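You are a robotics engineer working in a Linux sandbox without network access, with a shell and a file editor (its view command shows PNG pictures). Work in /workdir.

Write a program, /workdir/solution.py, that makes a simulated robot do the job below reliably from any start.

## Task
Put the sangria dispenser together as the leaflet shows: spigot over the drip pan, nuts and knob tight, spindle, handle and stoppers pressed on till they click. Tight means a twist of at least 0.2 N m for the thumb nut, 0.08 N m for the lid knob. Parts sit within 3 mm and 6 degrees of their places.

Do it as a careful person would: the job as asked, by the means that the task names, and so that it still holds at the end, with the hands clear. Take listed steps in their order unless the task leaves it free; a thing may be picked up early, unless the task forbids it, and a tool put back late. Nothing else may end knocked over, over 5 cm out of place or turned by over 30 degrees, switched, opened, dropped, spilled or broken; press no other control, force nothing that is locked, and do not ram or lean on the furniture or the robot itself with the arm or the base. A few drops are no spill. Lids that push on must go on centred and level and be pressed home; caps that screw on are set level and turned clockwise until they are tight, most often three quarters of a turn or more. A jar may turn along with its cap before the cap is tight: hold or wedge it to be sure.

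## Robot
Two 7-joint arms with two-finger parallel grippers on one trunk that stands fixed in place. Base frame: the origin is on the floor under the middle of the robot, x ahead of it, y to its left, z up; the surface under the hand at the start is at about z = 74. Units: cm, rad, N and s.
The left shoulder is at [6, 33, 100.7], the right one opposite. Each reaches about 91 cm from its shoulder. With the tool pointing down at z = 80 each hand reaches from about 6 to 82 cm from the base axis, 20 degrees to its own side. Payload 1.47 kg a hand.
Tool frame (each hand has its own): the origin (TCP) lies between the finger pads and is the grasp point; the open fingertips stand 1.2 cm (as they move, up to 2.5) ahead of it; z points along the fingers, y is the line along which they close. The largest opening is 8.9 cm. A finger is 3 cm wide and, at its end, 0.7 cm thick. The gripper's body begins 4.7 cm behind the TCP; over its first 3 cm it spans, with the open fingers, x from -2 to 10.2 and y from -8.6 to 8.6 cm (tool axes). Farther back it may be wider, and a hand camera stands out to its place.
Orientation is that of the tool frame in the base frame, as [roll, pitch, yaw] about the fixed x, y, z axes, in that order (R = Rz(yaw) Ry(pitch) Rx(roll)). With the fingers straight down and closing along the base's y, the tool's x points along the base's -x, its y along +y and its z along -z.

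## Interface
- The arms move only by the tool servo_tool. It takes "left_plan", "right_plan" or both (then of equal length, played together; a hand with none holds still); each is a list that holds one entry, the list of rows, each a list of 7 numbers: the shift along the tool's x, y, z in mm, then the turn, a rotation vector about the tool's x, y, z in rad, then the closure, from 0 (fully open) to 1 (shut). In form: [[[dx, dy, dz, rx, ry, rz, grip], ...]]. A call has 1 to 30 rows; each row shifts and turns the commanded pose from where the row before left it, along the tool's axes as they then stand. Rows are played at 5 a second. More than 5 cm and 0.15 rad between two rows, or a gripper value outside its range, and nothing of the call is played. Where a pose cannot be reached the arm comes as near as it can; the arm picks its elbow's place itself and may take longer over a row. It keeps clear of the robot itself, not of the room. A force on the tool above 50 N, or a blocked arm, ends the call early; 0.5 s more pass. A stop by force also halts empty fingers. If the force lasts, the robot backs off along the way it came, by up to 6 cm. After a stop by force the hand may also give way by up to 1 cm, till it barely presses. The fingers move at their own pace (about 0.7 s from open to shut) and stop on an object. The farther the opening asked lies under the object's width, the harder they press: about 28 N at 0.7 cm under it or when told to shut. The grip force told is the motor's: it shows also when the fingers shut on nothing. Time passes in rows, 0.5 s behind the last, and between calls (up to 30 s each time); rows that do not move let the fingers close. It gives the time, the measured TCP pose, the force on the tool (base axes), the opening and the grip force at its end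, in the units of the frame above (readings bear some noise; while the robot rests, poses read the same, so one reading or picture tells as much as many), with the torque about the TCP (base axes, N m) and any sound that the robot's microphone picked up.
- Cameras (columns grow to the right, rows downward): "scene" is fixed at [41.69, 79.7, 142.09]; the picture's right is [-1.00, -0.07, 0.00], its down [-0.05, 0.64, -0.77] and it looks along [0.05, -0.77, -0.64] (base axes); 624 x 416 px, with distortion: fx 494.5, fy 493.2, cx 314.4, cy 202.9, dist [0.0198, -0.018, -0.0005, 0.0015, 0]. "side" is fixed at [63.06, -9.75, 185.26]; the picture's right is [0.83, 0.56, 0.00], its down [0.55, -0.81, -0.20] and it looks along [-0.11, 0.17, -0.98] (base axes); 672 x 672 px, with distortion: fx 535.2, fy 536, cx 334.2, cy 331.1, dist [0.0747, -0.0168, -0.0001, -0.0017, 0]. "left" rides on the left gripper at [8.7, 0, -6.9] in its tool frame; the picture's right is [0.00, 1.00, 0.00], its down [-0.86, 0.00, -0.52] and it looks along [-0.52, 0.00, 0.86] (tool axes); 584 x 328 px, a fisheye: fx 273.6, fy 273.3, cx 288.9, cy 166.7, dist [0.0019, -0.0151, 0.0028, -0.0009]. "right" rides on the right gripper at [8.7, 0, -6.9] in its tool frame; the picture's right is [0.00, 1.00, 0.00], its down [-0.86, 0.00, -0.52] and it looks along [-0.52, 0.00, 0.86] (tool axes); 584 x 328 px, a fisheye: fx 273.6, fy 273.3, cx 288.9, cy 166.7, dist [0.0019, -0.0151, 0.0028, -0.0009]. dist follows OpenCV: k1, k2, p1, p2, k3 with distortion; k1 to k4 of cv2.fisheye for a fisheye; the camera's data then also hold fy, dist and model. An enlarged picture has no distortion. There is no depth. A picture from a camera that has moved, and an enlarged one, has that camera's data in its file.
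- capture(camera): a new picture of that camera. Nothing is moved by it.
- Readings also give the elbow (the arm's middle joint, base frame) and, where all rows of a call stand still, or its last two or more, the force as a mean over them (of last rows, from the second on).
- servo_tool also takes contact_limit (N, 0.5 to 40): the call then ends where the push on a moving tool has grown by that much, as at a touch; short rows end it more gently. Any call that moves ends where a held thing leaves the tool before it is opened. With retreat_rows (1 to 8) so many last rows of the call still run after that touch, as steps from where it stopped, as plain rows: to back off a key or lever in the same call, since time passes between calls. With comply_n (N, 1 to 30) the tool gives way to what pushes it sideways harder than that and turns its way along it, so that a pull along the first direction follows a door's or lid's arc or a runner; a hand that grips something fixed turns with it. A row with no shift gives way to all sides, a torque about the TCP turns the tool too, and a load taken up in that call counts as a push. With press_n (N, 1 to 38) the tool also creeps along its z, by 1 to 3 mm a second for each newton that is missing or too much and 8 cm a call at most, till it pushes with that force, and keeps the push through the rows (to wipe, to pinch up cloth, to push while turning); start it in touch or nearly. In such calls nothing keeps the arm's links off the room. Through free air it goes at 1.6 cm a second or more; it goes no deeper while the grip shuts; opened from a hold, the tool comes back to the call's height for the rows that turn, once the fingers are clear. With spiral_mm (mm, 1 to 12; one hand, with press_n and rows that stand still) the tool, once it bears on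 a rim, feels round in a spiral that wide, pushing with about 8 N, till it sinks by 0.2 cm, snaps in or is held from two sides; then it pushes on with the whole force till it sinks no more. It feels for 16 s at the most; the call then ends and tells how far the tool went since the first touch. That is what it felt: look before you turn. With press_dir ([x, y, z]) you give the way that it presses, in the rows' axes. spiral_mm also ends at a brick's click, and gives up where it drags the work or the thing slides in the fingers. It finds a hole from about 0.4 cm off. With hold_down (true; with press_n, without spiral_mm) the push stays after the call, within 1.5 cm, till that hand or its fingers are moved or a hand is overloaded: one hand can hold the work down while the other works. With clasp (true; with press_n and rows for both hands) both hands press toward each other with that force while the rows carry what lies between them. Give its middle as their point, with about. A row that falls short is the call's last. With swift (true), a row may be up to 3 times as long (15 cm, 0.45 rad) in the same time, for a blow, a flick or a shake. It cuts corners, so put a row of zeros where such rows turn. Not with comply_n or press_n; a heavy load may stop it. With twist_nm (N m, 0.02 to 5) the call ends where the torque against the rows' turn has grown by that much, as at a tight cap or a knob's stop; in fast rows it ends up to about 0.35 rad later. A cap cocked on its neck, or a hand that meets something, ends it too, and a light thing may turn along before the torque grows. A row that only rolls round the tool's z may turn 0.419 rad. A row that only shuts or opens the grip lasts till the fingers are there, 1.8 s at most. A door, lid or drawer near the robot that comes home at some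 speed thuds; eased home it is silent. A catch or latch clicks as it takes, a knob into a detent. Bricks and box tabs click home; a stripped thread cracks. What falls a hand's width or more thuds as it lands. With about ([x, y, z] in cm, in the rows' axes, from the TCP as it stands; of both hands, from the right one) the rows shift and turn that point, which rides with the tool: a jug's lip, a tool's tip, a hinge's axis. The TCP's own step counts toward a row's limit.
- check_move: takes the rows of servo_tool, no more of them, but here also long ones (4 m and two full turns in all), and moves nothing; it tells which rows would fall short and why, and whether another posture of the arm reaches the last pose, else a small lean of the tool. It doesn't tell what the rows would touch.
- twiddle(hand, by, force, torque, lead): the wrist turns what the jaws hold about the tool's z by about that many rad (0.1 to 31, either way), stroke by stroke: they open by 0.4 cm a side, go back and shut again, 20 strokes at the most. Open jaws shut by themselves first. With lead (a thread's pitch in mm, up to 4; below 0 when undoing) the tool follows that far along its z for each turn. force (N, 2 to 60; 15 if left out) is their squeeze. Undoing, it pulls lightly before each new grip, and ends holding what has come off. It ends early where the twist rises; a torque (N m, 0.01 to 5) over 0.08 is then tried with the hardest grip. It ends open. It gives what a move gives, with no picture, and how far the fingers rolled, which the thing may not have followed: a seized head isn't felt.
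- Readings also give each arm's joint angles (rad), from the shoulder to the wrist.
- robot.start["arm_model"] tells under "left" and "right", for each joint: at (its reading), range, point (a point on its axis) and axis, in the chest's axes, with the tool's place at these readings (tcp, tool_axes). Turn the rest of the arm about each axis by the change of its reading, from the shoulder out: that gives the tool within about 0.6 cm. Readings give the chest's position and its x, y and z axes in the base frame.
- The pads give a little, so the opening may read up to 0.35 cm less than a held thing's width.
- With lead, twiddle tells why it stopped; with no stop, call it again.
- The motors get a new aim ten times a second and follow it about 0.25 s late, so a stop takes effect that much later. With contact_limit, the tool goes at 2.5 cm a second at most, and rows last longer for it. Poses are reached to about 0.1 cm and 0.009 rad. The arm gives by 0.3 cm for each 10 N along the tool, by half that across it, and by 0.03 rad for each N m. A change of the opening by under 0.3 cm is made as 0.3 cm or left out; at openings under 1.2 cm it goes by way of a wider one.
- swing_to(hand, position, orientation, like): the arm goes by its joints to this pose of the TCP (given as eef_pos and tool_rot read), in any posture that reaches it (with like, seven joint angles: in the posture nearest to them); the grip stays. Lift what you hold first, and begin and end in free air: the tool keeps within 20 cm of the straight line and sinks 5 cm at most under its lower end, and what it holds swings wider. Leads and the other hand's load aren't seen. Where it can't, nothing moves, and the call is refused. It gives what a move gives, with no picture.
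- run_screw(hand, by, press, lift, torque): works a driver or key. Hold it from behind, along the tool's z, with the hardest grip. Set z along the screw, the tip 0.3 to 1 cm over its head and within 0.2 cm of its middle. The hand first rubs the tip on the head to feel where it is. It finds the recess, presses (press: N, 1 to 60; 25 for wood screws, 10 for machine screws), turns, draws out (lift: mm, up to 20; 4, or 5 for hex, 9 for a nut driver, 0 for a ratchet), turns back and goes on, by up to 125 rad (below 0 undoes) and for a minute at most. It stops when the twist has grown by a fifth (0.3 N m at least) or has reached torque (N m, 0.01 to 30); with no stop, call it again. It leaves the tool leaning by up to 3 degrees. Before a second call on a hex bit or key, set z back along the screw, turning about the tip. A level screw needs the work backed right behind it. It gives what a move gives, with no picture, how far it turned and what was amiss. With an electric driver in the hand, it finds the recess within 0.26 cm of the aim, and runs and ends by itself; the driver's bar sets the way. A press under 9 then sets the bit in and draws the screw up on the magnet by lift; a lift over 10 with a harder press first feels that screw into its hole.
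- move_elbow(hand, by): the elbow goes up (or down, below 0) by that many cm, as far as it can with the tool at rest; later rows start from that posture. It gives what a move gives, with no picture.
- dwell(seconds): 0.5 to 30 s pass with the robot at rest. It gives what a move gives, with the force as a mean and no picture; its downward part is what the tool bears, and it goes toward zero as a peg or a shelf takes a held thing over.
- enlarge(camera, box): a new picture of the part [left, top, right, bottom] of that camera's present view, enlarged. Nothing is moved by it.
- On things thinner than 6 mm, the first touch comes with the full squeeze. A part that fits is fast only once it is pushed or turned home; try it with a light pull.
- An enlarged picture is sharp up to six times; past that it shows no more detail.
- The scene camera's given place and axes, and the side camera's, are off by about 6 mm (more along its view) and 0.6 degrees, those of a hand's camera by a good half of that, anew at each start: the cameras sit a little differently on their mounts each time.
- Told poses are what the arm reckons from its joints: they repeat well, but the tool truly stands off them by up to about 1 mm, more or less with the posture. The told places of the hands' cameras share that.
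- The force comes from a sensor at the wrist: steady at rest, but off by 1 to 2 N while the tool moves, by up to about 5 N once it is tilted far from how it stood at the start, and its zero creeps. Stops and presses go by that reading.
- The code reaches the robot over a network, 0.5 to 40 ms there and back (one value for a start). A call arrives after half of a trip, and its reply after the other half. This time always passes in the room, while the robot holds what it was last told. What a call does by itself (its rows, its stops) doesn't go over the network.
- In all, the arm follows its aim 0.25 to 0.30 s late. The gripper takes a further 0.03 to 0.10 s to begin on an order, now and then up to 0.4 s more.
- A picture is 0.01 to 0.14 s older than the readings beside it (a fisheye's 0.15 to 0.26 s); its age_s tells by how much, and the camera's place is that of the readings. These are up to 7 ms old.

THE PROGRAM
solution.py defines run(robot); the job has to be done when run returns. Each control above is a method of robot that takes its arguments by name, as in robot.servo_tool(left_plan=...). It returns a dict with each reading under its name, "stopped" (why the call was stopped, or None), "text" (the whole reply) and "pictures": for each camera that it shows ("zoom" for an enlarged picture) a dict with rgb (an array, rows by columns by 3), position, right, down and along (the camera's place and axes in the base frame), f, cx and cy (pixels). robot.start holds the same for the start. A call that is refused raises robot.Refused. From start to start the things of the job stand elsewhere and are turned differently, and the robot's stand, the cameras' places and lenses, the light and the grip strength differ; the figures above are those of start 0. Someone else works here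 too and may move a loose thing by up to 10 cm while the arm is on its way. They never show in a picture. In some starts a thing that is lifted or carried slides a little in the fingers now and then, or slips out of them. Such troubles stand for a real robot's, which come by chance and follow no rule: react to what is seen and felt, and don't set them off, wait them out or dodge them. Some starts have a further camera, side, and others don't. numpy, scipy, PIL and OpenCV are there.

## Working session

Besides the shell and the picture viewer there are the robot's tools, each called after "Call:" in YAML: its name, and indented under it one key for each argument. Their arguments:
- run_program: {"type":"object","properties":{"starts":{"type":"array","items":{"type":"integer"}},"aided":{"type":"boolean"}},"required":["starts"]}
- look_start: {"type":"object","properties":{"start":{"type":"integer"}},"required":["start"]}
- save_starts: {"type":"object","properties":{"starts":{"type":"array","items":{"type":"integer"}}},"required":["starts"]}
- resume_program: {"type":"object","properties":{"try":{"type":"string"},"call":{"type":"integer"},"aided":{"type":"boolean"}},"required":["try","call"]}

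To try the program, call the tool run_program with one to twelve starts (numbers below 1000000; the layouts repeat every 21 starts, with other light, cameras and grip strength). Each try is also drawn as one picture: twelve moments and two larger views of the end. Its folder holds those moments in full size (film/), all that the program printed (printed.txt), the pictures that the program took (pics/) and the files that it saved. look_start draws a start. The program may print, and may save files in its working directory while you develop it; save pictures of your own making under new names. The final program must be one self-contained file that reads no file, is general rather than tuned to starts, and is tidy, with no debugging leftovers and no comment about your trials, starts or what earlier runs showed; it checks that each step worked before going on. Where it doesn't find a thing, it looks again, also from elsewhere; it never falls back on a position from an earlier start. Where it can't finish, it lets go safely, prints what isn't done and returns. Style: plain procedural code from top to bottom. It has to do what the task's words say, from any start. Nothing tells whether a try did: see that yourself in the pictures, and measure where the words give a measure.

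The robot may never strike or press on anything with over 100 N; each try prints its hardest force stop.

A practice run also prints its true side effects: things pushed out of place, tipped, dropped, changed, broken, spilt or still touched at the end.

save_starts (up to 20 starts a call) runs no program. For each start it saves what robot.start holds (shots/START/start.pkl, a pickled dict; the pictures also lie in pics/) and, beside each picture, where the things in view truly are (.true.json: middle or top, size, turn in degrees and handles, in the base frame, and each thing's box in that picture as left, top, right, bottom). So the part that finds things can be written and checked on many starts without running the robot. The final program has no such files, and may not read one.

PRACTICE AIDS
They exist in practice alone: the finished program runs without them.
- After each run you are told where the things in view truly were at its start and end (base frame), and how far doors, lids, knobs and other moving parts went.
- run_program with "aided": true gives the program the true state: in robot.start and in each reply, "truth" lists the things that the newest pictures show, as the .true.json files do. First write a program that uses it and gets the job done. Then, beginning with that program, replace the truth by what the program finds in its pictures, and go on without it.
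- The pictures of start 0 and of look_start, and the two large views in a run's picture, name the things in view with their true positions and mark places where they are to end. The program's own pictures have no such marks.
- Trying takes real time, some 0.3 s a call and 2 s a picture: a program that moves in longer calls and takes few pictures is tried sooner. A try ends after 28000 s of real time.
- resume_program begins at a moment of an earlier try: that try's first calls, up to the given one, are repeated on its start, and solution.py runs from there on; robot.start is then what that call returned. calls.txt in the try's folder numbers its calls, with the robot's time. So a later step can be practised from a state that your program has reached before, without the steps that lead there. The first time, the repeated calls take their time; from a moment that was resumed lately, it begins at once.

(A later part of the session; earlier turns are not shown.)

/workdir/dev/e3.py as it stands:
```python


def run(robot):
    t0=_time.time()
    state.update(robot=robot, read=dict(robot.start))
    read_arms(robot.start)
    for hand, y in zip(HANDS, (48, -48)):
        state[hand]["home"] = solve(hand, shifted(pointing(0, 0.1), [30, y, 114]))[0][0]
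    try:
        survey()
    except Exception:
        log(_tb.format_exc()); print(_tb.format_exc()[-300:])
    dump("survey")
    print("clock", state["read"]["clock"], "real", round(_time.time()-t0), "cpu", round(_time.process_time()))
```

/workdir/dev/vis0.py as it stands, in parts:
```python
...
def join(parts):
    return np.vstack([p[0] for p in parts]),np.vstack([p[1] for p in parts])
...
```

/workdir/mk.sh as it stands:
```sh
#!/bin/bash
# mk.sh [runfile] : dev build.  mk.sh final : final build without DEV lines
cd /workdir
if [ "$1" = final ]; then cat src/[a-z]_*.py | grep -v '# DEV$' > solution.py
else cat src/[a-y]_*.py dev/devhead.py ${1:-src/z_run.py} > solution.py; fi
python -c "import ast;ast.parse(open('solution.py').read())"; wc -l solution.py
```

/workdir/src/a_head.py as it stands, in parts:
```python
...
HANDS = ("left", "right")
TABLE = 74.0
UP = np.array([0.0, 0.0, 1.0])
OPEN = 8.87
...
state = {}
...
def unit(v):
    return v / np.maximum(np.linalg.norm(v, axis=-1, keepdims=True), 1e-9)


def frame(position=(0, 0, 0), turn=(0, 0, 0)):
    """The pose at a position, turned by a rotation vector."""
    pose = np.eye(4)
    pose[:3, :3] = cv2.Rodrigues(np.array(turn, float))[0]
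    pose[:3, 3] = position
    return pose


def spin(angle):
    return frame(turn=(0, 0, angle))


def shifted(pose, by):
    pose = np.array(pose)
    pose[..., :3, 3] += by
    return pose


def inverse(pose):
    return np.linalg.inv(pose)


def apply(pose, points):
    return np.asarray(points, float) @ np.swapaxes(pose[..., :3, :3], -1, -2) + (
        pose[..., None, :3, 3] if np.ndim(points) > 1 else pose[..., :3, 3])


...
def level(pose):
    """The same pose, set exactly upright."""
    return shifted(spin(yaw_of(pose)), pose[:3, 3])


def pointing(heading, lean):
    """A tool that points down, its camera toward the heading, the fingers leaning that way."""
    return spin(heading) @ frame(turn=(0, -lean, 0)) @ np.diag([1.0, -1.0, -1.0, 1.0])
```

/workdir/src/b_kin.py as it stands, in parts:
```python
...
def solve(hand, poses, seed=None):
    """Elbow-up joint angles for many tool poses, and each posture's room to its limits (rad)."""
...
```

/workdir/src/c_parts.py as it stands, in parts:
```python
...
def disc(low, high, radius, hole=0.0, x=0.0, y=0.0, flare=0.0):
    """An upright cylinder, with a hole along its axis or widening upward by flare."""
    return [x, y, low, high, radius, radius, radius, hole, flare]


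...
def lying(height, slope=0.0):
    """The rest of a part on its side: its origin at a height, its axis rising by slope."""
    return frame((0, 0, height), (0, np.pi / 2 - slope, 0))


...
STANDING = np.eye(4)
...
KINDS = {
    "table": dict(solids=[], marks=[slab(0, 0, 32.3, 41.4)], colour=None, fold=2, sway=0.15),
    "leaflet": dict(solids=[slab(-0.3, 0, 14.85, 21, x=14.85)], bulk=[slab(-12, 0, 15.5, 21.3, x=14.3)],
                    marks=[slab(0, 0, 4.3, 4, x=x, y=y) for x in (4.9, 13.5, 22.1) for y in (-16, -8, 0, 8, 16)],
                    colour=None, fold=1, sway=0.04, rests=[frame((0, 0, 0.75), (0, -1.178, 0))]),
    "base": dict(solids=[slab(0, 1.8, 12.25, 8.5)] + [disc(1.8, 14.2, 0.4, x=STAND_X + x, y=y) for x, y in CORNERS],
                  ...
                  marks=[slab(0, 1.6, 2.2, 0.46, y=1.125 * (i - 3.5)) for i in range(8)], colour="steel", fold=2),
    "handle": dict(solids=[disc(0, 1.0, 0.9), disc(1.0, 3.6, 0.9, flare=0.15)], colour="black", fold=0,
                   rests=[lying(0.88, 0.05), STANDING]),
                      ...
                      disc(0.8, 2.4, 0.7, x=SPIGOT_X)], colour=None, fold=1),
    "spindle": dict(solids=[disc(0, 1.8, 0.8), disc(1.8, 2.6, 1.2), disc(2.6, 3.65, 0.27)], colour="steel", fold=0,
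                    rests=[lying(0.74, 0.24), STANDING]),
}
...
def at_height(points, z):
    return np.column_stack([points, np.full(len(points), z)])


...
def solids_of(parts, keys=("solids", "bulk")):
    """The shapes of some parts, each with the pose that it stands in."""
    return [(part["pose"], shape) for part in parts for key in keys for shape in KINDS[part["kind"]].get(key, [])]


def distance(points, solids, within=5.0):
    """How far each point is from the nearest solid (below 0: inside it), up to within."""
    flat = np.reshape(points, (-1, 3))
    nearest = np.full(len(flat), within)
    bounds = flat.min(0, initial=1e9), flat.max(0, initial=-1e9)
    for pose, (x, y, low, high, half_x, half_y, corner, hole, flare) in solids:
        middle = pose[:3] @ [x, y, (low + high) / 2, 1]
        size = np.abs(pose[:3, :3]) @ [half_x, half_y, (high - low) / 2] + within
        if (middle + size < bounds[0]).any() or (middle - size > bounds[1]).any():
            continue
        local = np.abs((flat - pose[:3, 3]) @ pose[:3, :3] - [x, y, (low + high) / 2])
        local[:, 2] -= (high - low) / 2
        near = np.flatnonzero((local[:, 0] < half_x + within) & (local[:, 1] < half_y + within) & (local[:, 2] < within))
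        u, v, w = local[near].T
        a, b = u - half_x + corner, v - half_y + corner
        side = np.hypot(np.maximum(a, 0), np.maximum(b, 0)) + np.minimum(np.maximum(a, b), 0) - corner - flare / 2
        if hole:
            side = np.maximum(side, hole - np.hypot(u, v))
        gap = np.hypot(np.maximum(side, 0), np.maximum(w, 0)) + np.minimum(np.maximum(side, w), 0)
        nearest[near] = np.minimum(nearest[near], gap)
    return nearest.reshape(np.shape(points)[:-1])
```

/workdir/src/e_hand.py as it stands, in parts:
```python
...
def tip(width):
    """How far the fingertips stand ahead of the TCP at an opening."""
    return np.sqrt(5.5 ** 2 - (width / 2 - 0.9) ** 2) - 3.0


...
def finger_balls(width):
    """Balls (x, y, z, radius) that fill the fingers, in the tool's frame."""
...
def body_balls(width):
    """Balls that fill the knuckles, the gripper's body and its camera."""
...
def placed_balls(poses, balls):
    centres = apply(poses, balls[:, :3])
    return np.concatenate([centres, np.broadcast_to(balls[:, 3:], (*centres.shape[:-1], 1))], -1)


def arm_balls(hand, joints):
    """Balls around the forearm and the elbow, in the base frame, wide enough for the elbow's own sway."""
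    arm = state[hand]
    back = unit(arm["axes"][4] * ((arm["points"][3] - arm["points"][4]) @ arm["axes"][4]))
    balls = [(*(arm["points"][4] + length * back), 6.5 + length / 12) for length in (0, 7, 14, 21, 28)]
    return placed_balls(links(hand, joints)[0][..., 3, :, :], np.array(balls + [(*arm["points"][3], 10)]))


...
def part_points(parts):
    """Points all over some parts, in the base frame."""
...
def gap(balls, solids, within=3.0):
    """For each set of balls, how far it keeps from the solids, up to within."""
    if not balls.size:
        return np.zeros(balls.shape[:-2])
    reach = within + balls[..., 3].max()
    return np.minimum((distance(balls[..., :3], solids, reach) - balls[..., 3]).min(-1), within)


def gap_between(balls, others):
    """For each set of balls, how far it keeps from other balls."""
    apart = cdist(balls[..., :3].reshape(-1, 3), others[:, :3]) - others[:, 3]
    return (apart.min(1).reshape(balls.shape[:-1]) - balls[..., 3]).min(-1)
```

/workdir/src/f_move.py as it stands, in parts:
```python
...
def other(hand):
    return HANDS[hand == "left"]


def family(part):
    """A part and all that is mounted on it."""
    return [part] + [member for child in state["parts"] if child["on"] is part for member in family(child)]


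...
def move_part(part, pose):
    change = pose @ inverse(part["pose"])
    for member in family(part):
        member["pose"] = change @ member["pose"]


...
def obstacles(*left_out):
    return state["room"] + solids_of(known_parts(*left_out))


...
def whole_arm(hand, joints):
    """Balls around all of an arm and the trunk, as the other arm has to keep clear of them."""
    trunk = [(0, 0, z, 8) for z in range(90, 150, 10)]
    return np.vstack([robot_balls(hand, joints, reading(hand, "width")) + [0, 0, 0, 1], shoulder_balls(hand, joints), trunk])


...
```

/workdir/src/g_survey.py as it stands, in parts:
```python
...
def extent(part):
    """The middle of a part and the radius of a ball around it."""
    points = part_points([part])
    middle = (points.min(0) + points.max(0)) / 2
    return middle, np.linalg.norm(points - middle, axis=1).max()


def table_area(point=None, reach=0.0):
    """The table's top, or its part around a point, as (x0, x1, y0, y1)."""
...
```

View /workdir/tmp/a.png

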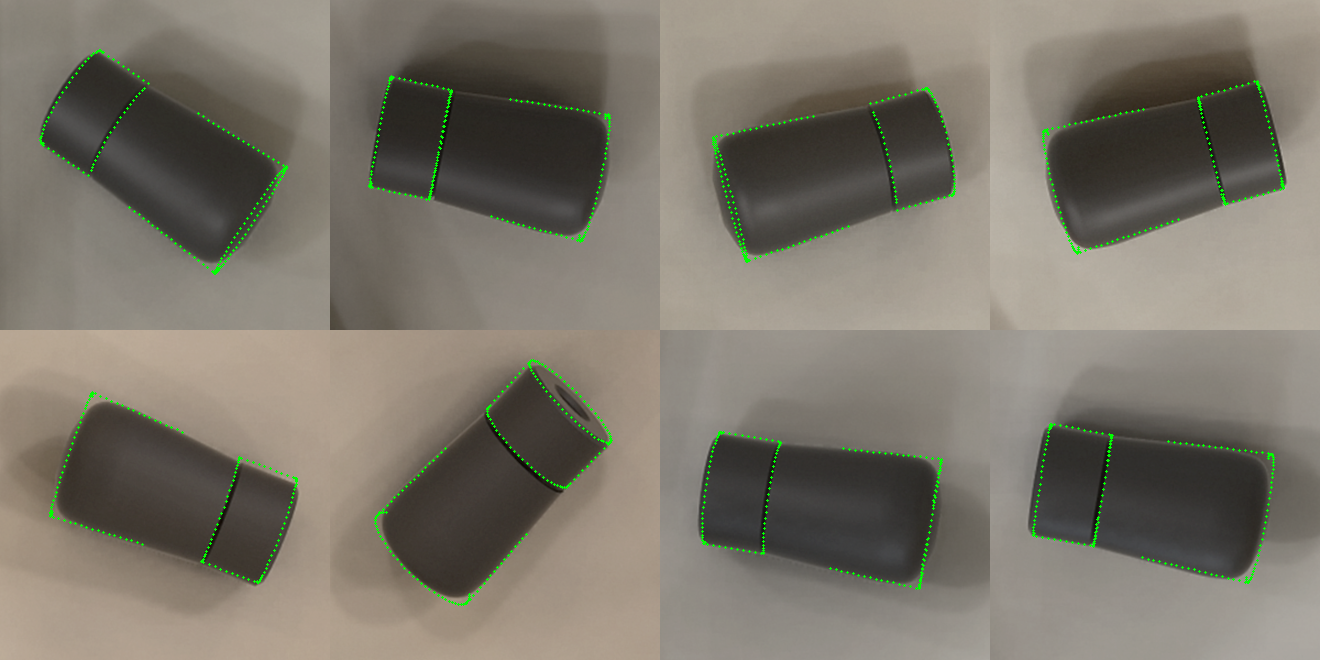

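```bash
cd /workdir && python - <<'EOF'
s=open('/workdir/src/c_parts.py').read()
s=s.replace('''        local = np.abs((flat - pose[:3, 3]) @ pose[:3, :3] - [x, y, (low + high) / 2])
        local[:, 2] -= (high - low) / 2
        near = np.flatnonzero((local[:, 0] < half_x + within) & (local[:, 1] < half_y + within) & (local[:, 2] < within))
        u, v, w = local[near].T
        a, b = u - half_x + corner, v - half_y + corner
        side = np.hypot(np.maximum(a, 0), np.maximum(b, 0)) + np.minimum(np.maximum(a, b), 0) - corner - flare / 2
''','''        local = (flat - middle) @ pose[:3, :3]
        near = np.flatnonzero((np.abs(local) < np.array([half_x, half_y, (high - low) / 2]) + within).all(1))
        u, v, w = local[near].T
        a, b = np.abs(u) - half_x + corner, np.abs(v) - half_y + corner
        side = np.hypot(np.maximum(a, 0), np.maximum(b, 0)) + np.minimum(np.maximum(a, b), 0) - corner
        if flare:
            side -= flare * np.clip(0.5 + w / (high - low), 0, 1)
        w = np.abs(w) - (high - low) / 2
''')
s=s.replace('''disc(0, 1.0, 0.9), disc(1.0, 3.6, 0.9, flare=0.15)''','''disc(0, 1.03, 0.88), disc(1.03, 3.65, 0.9, flare=0.16)''')
s=s.replace('''disc(1.8, 2.6, 1.2), disc(2.6, 3.65, 0.27)''','''disc(1.8, 2.63, 1.2), disc(2.63, 3.6, 0.24)''').replace("lying(0.74, 0.24)","lying(0.72, 0.25)")
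open('/workdir/src/c_parts.py','w').write(s)
EOF
cat > src/h_plan.py <<'EOF'


# ---------------------------------------------------------------- planning grasps

def grip(low, width, lean, x=0.0, y=0.0, headings=(0,), spare=2.0, bias=0.0):
    """Where fingers take an upright part: how low their tips go, and how far the tool may lean.

    spare is how much wider than the part they come, and bias how far beside its middle.
    """
    return [dict(at=(x, y, low), heading=heading, width=width, lean=lean, spare=spare, bias=bias) for heading in headings]


ACROSS = (np.pi / 2, -np.pi / 2)
GRIPS = {
    "leg": grip(6.2, 2.6, 1.1),
    "shelf": grip(0.25, 3.05, 0.3, x=6.95, headings=ACROSS),
    "nut": grip(0.25, 2.75, 0.9),
    "grate": grip(0.85, 4.8, 0.1, headings=ACROSS[:1]) + grip(0.25, 4.8, 0.9, headings=ACROSS[:1]),
    "pan": grip(0.3, 5.6, 0.9, headings=ACROSS[:1]),
    "pan with grate": grip(0.3, 5.6, 0.7, headings=ACROSS[:1])
    + grip(1.0, 3.95, 0.2, y=3.02, headings=(0, np.pi), spare=0.8, bias=0.29),
    "jar": [one for a in np.arange(16) * np.pi / 8
            for one in grip(12.6, 0.6, 0.4, 5.9 * np.cos(a), 5.9 * np.sin(a), a + np.array(ACROSS), spare=2.4)],
    "spindle": grip(1.85, 2.4, 0.3),
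    "handle": grip(1.7, 1.95, 0.6),
    "ice tube": grip(10.7, 4.4, 0.7) + grip(8.5, 4.4, 1.2),
    "basket": grip(10.7, 4.4, 0.7) + grip(8.5, 4.4, 1.2),
    "blue stopper": grip(0.95, 4.4, 0.9),
    "red stopper": grip(0.95, 4.4, 0.9),
    "knob": grip(1.2, 3.15, 0.9),
    "lid": grip(1.95, 0.8, 1.0),
    "lid with knob": grip(3.0, 3.15, 0.9),
}
BACK = 8.0  # how far from a grasp the tool stops to look, and withdraws to


def fingertips(point, heading, lean, width, corner):
    """The tool's pose with its fingertips at a point, which lies so far along their edge."""
    return frame(point) @ pointing(heading, lean) @ frame((-corner, 0, -tip(width)))


def reaching(low, heading, lean, width):
    """The tool's pose with the lowest corner of its fingertips as deep as a point, and near it."""
    corner = -np.clip(3 * lean, -1, 1)
    return fingertips(low + UP * (1.5 - abs(corner)) * abs(np.sin(lean)), heading, lean, width, corner)


def grasps(part):
    """The ways to take a part as it lies, each with the tool's pose in the part's frame."""
    name = " with ".join(member["kind"] for member in family(part))
    found = []
    for one in GRIPS[name]:
        if part["pose"][2, 2] > 0.9:
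            leans = [lean for lean in (0, 0.08, 0.16, 0.25, 0.35, 0.45, 0.6, 0.75, 0.9, 1.0, 1.1, 1.2) if lean <= one["lean"]]
            for lean in sorted({*leans, *np.negative(leans)}):
                pose = reaching(np.array(one["at"]), one["heading"], lean, one["width"])
                found.append(dict(one, pose=pose, cost=abs(lean) * (1 + 0.3 * (lean < 0))))
            continue
        height = apply(part["pose"], one["at"])[2] - TABLE
        for tilt in np.arange(-0.9, 1.1, 0.15):
            for side in (1, -1):
                lean = side * (np.arccos(part["pose"][2, 2]) - tilt)
                corner = side * np.sign(tilt) * np.clip(1.5 - (height - 0.25) / max(abs(np.sin(tilt)), 0.01), 0, 1.2)
                pose = fingertips(one["at"], one["heading"], lean, one["width"], corner)
                found.append(dict(one, pose=pose, cost=0.5 * (tilt ** 2 + lean ** 2)))
    return found


def symmetries(part, pose):
    """The turns about a part's axis that leave it the same. On its side, those that keep the jaws level."""
    count = KINDS[part["kind"]]["fold"] or 24
    if abs(pose[2, 2]) < 0.9:
        return np.array([spin(np.arctan2(pose[2, 1], pose[2, 0]) + angle) for angle in (0, np.pi)])
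    return np.array([spin(2 * np.pi * i / count) for i in range(count)])


def rate(hand, ways, width, solids, own=(), other_arm=None):
    """The cost of each of many ways (rows of tool poses), and the posture in which it begins.

    The fingers have to keep clear of the solids, and the rest of the arm of those of own as well.
    """
    cost, first = np.full(len(ways), np.inf), np.zeros((len(ways), 7))
    wrists = apply(ways, [0, 0, -24.7]) - state[hand]["points"][0]
    index = np.flatnonzero((np.linalg.norm(wrists, axis=-1).max(1) < 72.5) & (ways[..., 2, 2].max(1) < -0.3))
    if other_arm is None:
        other_arm = whole_arm(other(hand), state[other(hand)]["home"])
    fingers = placed_balls(ways[index], finger_balls(width))
    fingers = gap(fingers, solids[1:]).min(1) * ((fingers[..., 2] - fingers[..., 3]).min((1, 2)) > TABLE + 0.12)
    index, fingers = index[fingers > 0.08], fingers[fingers > 0.08]
    body = placed_balls(ways[index], body_balls(width))
    body = np.minimum(gap(body, solids), np.minimum(gap(body, own) + 1, gap_between(body, other_arm))).min(1)
    index, extra = index[body > 0.2], (0.15 / (fingers + 0.1) + 0.3 / (np.abs(body) + 0.1))[body > 0.2]
    joints, least = None, np.ones(len(index))
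    for k in range(ways.shape[1]):
        joints, room = solve(hand, ways[index, k], joints)
        arm = arm_balls(hand, joints)
        fits = (room > 0.08) & (np.abs(joints[:, 6]) < 2.85)
        fits &= np.minimum(gap(arm, solids), gap_between(arm, other_arm)) > 0
        if k == 0:
            first[index] = joints
        index, extra, joints, least = index[fits], extra[fits], joints[fits], np.minimum(least, room)[fits]
    cost[index] = extra + 0.06 / least + 0.04 * np.abs(first[index, 6])
    return cost, first


def rate_grasps(hand, options, ways_of, spare, solids, own_of):
    """For each grasp, the best of its ways: (cost, index, first posture)."""
    best = [None] * len(options)
    for width in {one["width"] + spare(one) for one in options}:
        chosen = [i for i, one in enumerate(options) if one["width"] + spare(one) == width]
        ways = np.array([ways_of(options[i]) for i in chosen])
        cost, joints = rate(hand, ways.reshape(-1, *ways.shape[2:]), min(width, OPEN), solids, own_of)
        for i, costs, postures in zip(chosen, cost.reshape(len(chosen), -1), joints.reshape(len(chosen), -1, 7)):
            best[i] = costs.min(), costs.argmin(), postures[costs.argmin()]
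    return best


def backed(tools, by):
    return tools @ frame((0, 0, -by))


def picks(hand, part, options):
    """For each grasp, the best way to take a part off the table with it."""
    turns = part["pose"] @ symmetries(part, part["pose"])

    def ways_of(one):
        tools = turns @ one["pose"]
        return np.stack([backed(tools, by) for by in (BACK, 4, 2, 0)] + [shifted(tools, 4 * UP)], 1)

    return rate_grasps(hand, options, ways_of, lambda one: one["spare"], obstacles(*family(part)), solids_of([part]))


def goal_pose(goal):
    return goal["on"]["pose"] @ goal["at"] if goal["on"] else goal["at"]


def way_down(hand, goal, tilt):
    """A part's poses on its way down to a goal. At first its top may be tilted toward the shoulder."""
    seat = goal_pose(goal)
    axis = np.cross(UP, unit((state[hand]["points"][0] - seat[:3, 3]) * [1, 1, 0]))
    heights = np.linspace(goal["lift"], goal["short"], 2 + int(goal["lift"] / 2.5))
    return np.array([frame(seat[:3, 3] + height * UP, axis * tilt * np.clip((height - 4) / 12, 0, 1))
                     @ shifted(seat, -seat[:3, 3]) for height in heights])


def places(hand, part, options, goal, tilt=0.0):
    """For each grasp, the best way to put a part in its place with it."""
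    down = way_down(hand, goal, tilt)
    turns = symmetries(part, down[-1])
    sweep = [down[-1] @ spin(-angle) for angle in np.arange(0.5, goal["sweep"] + 0.01, 0.5)]

    def ways_of(one):
        tools = np.array([*down, *sweep]) @ (turns @ one["pose"])[:, None]
        tools = np.concatenate([tools, *[backed(tools[:, -1:], by) for by in (2, 4, BACK)]], 1)
        return tools if -tools[0, -1, 2, 2] > np.cos(goal["lean"] + 0.03) else shifted(tools, 1000 * UP)

    return rate_grasps(hand, options, ways_of, lambda one: 0.8, obstacles(*family(part)), [])


def tilts(goal):
    return (0.0, 0.2, 0.4) if goal["lift"] > 15 else (0.0,)


def plan(part, goal):
    """The best way to take a part and put it in its place in one go, or None."""
    options = grasps(part)
    best = None
    for hand in HANDS:
        taken = picks(hand, part, options)
        useful = [(one, pick) for one, pick in zip(options, taken) if np.isfinite(pick[0])]
        for tilt in tilts(goal) if useful else ():
            put = places(hand, part, [one for one, _ in useful], goal, tilt) if goal["at"] is not None else None
            for i, (one, (cost, turn, joints)) in enumerate(useful):
                cost += one["cost"] + tilt + (put[i][0] if put else 0)
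                if np.isfinite(cost) and (best is None or cost < best["cost"]):
                    pose = symmetries(part, part["pose"])[turn] @ one["pose"]
                    best = dict(one, cost=cost, hand=hand, joints=joints, pose=pose, goal=goal)
    return best


def new_goal(on, at, lift=2.5, short=0.0, sweep=0.0, lean=1.2, force=6.0):
    """A place on another part or on the table.

    A part comes down from lift above it to within short of it, pushed with force, and may be turned by sweep
    there. The tool leans by lean at the most.
    """
    return dict(on=on, at=at, lift=lift, short=short, sweep=sweep, lean=lean, force=force)


ANYWHERE = new_goal(None, None)


def free_spots(part):
    """Places on the table with room for a part and the fingers, the handiest first."""
    x0, x1, y0, y1 = table_area()
    radius = np.linalg.norm(apply(inverse(part["pose"]), part_points([part]))[:, :2], axis=1).max()
    radius = max(radius, 2.0 if part["pose"][2, 2] > 0.9 else 2 * extent(part)[1])
    grid = np.dstack(np.meshgrid(np.arange(x0 + radius + 1.5, x1, 2.0), np.arange(y0 + radius + 1.5, y1 - radius - 1.5, 2.0)))
    grid = at_height(grid.reshape(-1, 2), TABLE + 1)
    filled = [(pose, [*shape[:7], 0, 0]) for pose, shape in obstacles(*family(part))[1:]]
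    room = np.min([distance(grid + z * UP, filled, 30.0) + z / 3 for z in (0, 3, 12)], axis=0) - radius
    reach = np.array([np.linalg.norm((grid - state[hand]["points"][0])[:, :2], axis=1) for hand in HANDS])
    cost = 6 / np.clip(room, 0.1, 8) + np.maximum(reach.max(0) - 60, 0) / 15 + np.abs(reach.min(0) - 42).clip(8) / 10
    spots = []
    for i in np.argsort(cost):
        if room[i] > 1.5 and all(np.linalg.norm(grid[i, :2] - spot) > 7 for spot in spots):
            spots.append(grid[i, :2])
    return spots[:14]


def table_goals(part):
    """Ways to set a part down on the table, the handiest first."""
    shape = KINDS[part["kind"]]
    rests = shape.get("rests", [STANDING])
    for rest in [rests[0]] + [rest for rest in rests[1:] if abs(rest[2, 2]) < 0.9 and part["pose"][2, 2] < 0.9]:
        span = 2 * np.pi / (shape["fold"] or 1) if shape["fold"] or abs(rest[2, 2]) < 0.9 else 0.1
        for spot in free_spots(part):
            for yaw in np.arange(0, span, np.pi / 4):
                yield new_goal(None, frame((*spot, TABLE), (0, 0, yaw)) @ rest, lift=3.0)


def plan_move_aside(part, then):
    """A way to set a part down on the table at a place from which then finds a good plan, or None."""
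    if not plan(part, ANYWHERE):
        return None
    pose, found = part["pose"], []
    for goal in table_goals(part):
        move_part(part, goal["at"])
        onward = then()
        move_part(part, pose)
        first = onward and plan(part, goal)
        if first:
            found.append((first["cost"] + 2 * onward["cost"], len(found), first))
        if len(found) == 6:
            break
    return min(found)[2] if found else None
EOF
python - <<'EOF'
s=open('/workdir/src/e_hand.py').read()
s=s.replace('''    apart = cdist(balls[..., :3].reshape(-1, 3), others[:, :3]) - others[:, 3]
    return (apart.min(1).reshape(balls.shape[:-1]) - balls[..., 3]).min(-1)''','''    apart = cdist(balls[..., :3].reshape(-1, 3), others[:, :3]) - others[:, 3]
    return (apart.min(1).reshape(balls.shape[:-1]) - balls[..., 3]).min(-1)''')
open('/workdir/src/e_hand.py','w').write(s)
EOF
./mk.sh dev/e3.py
```

```text
1281 solution.py
```

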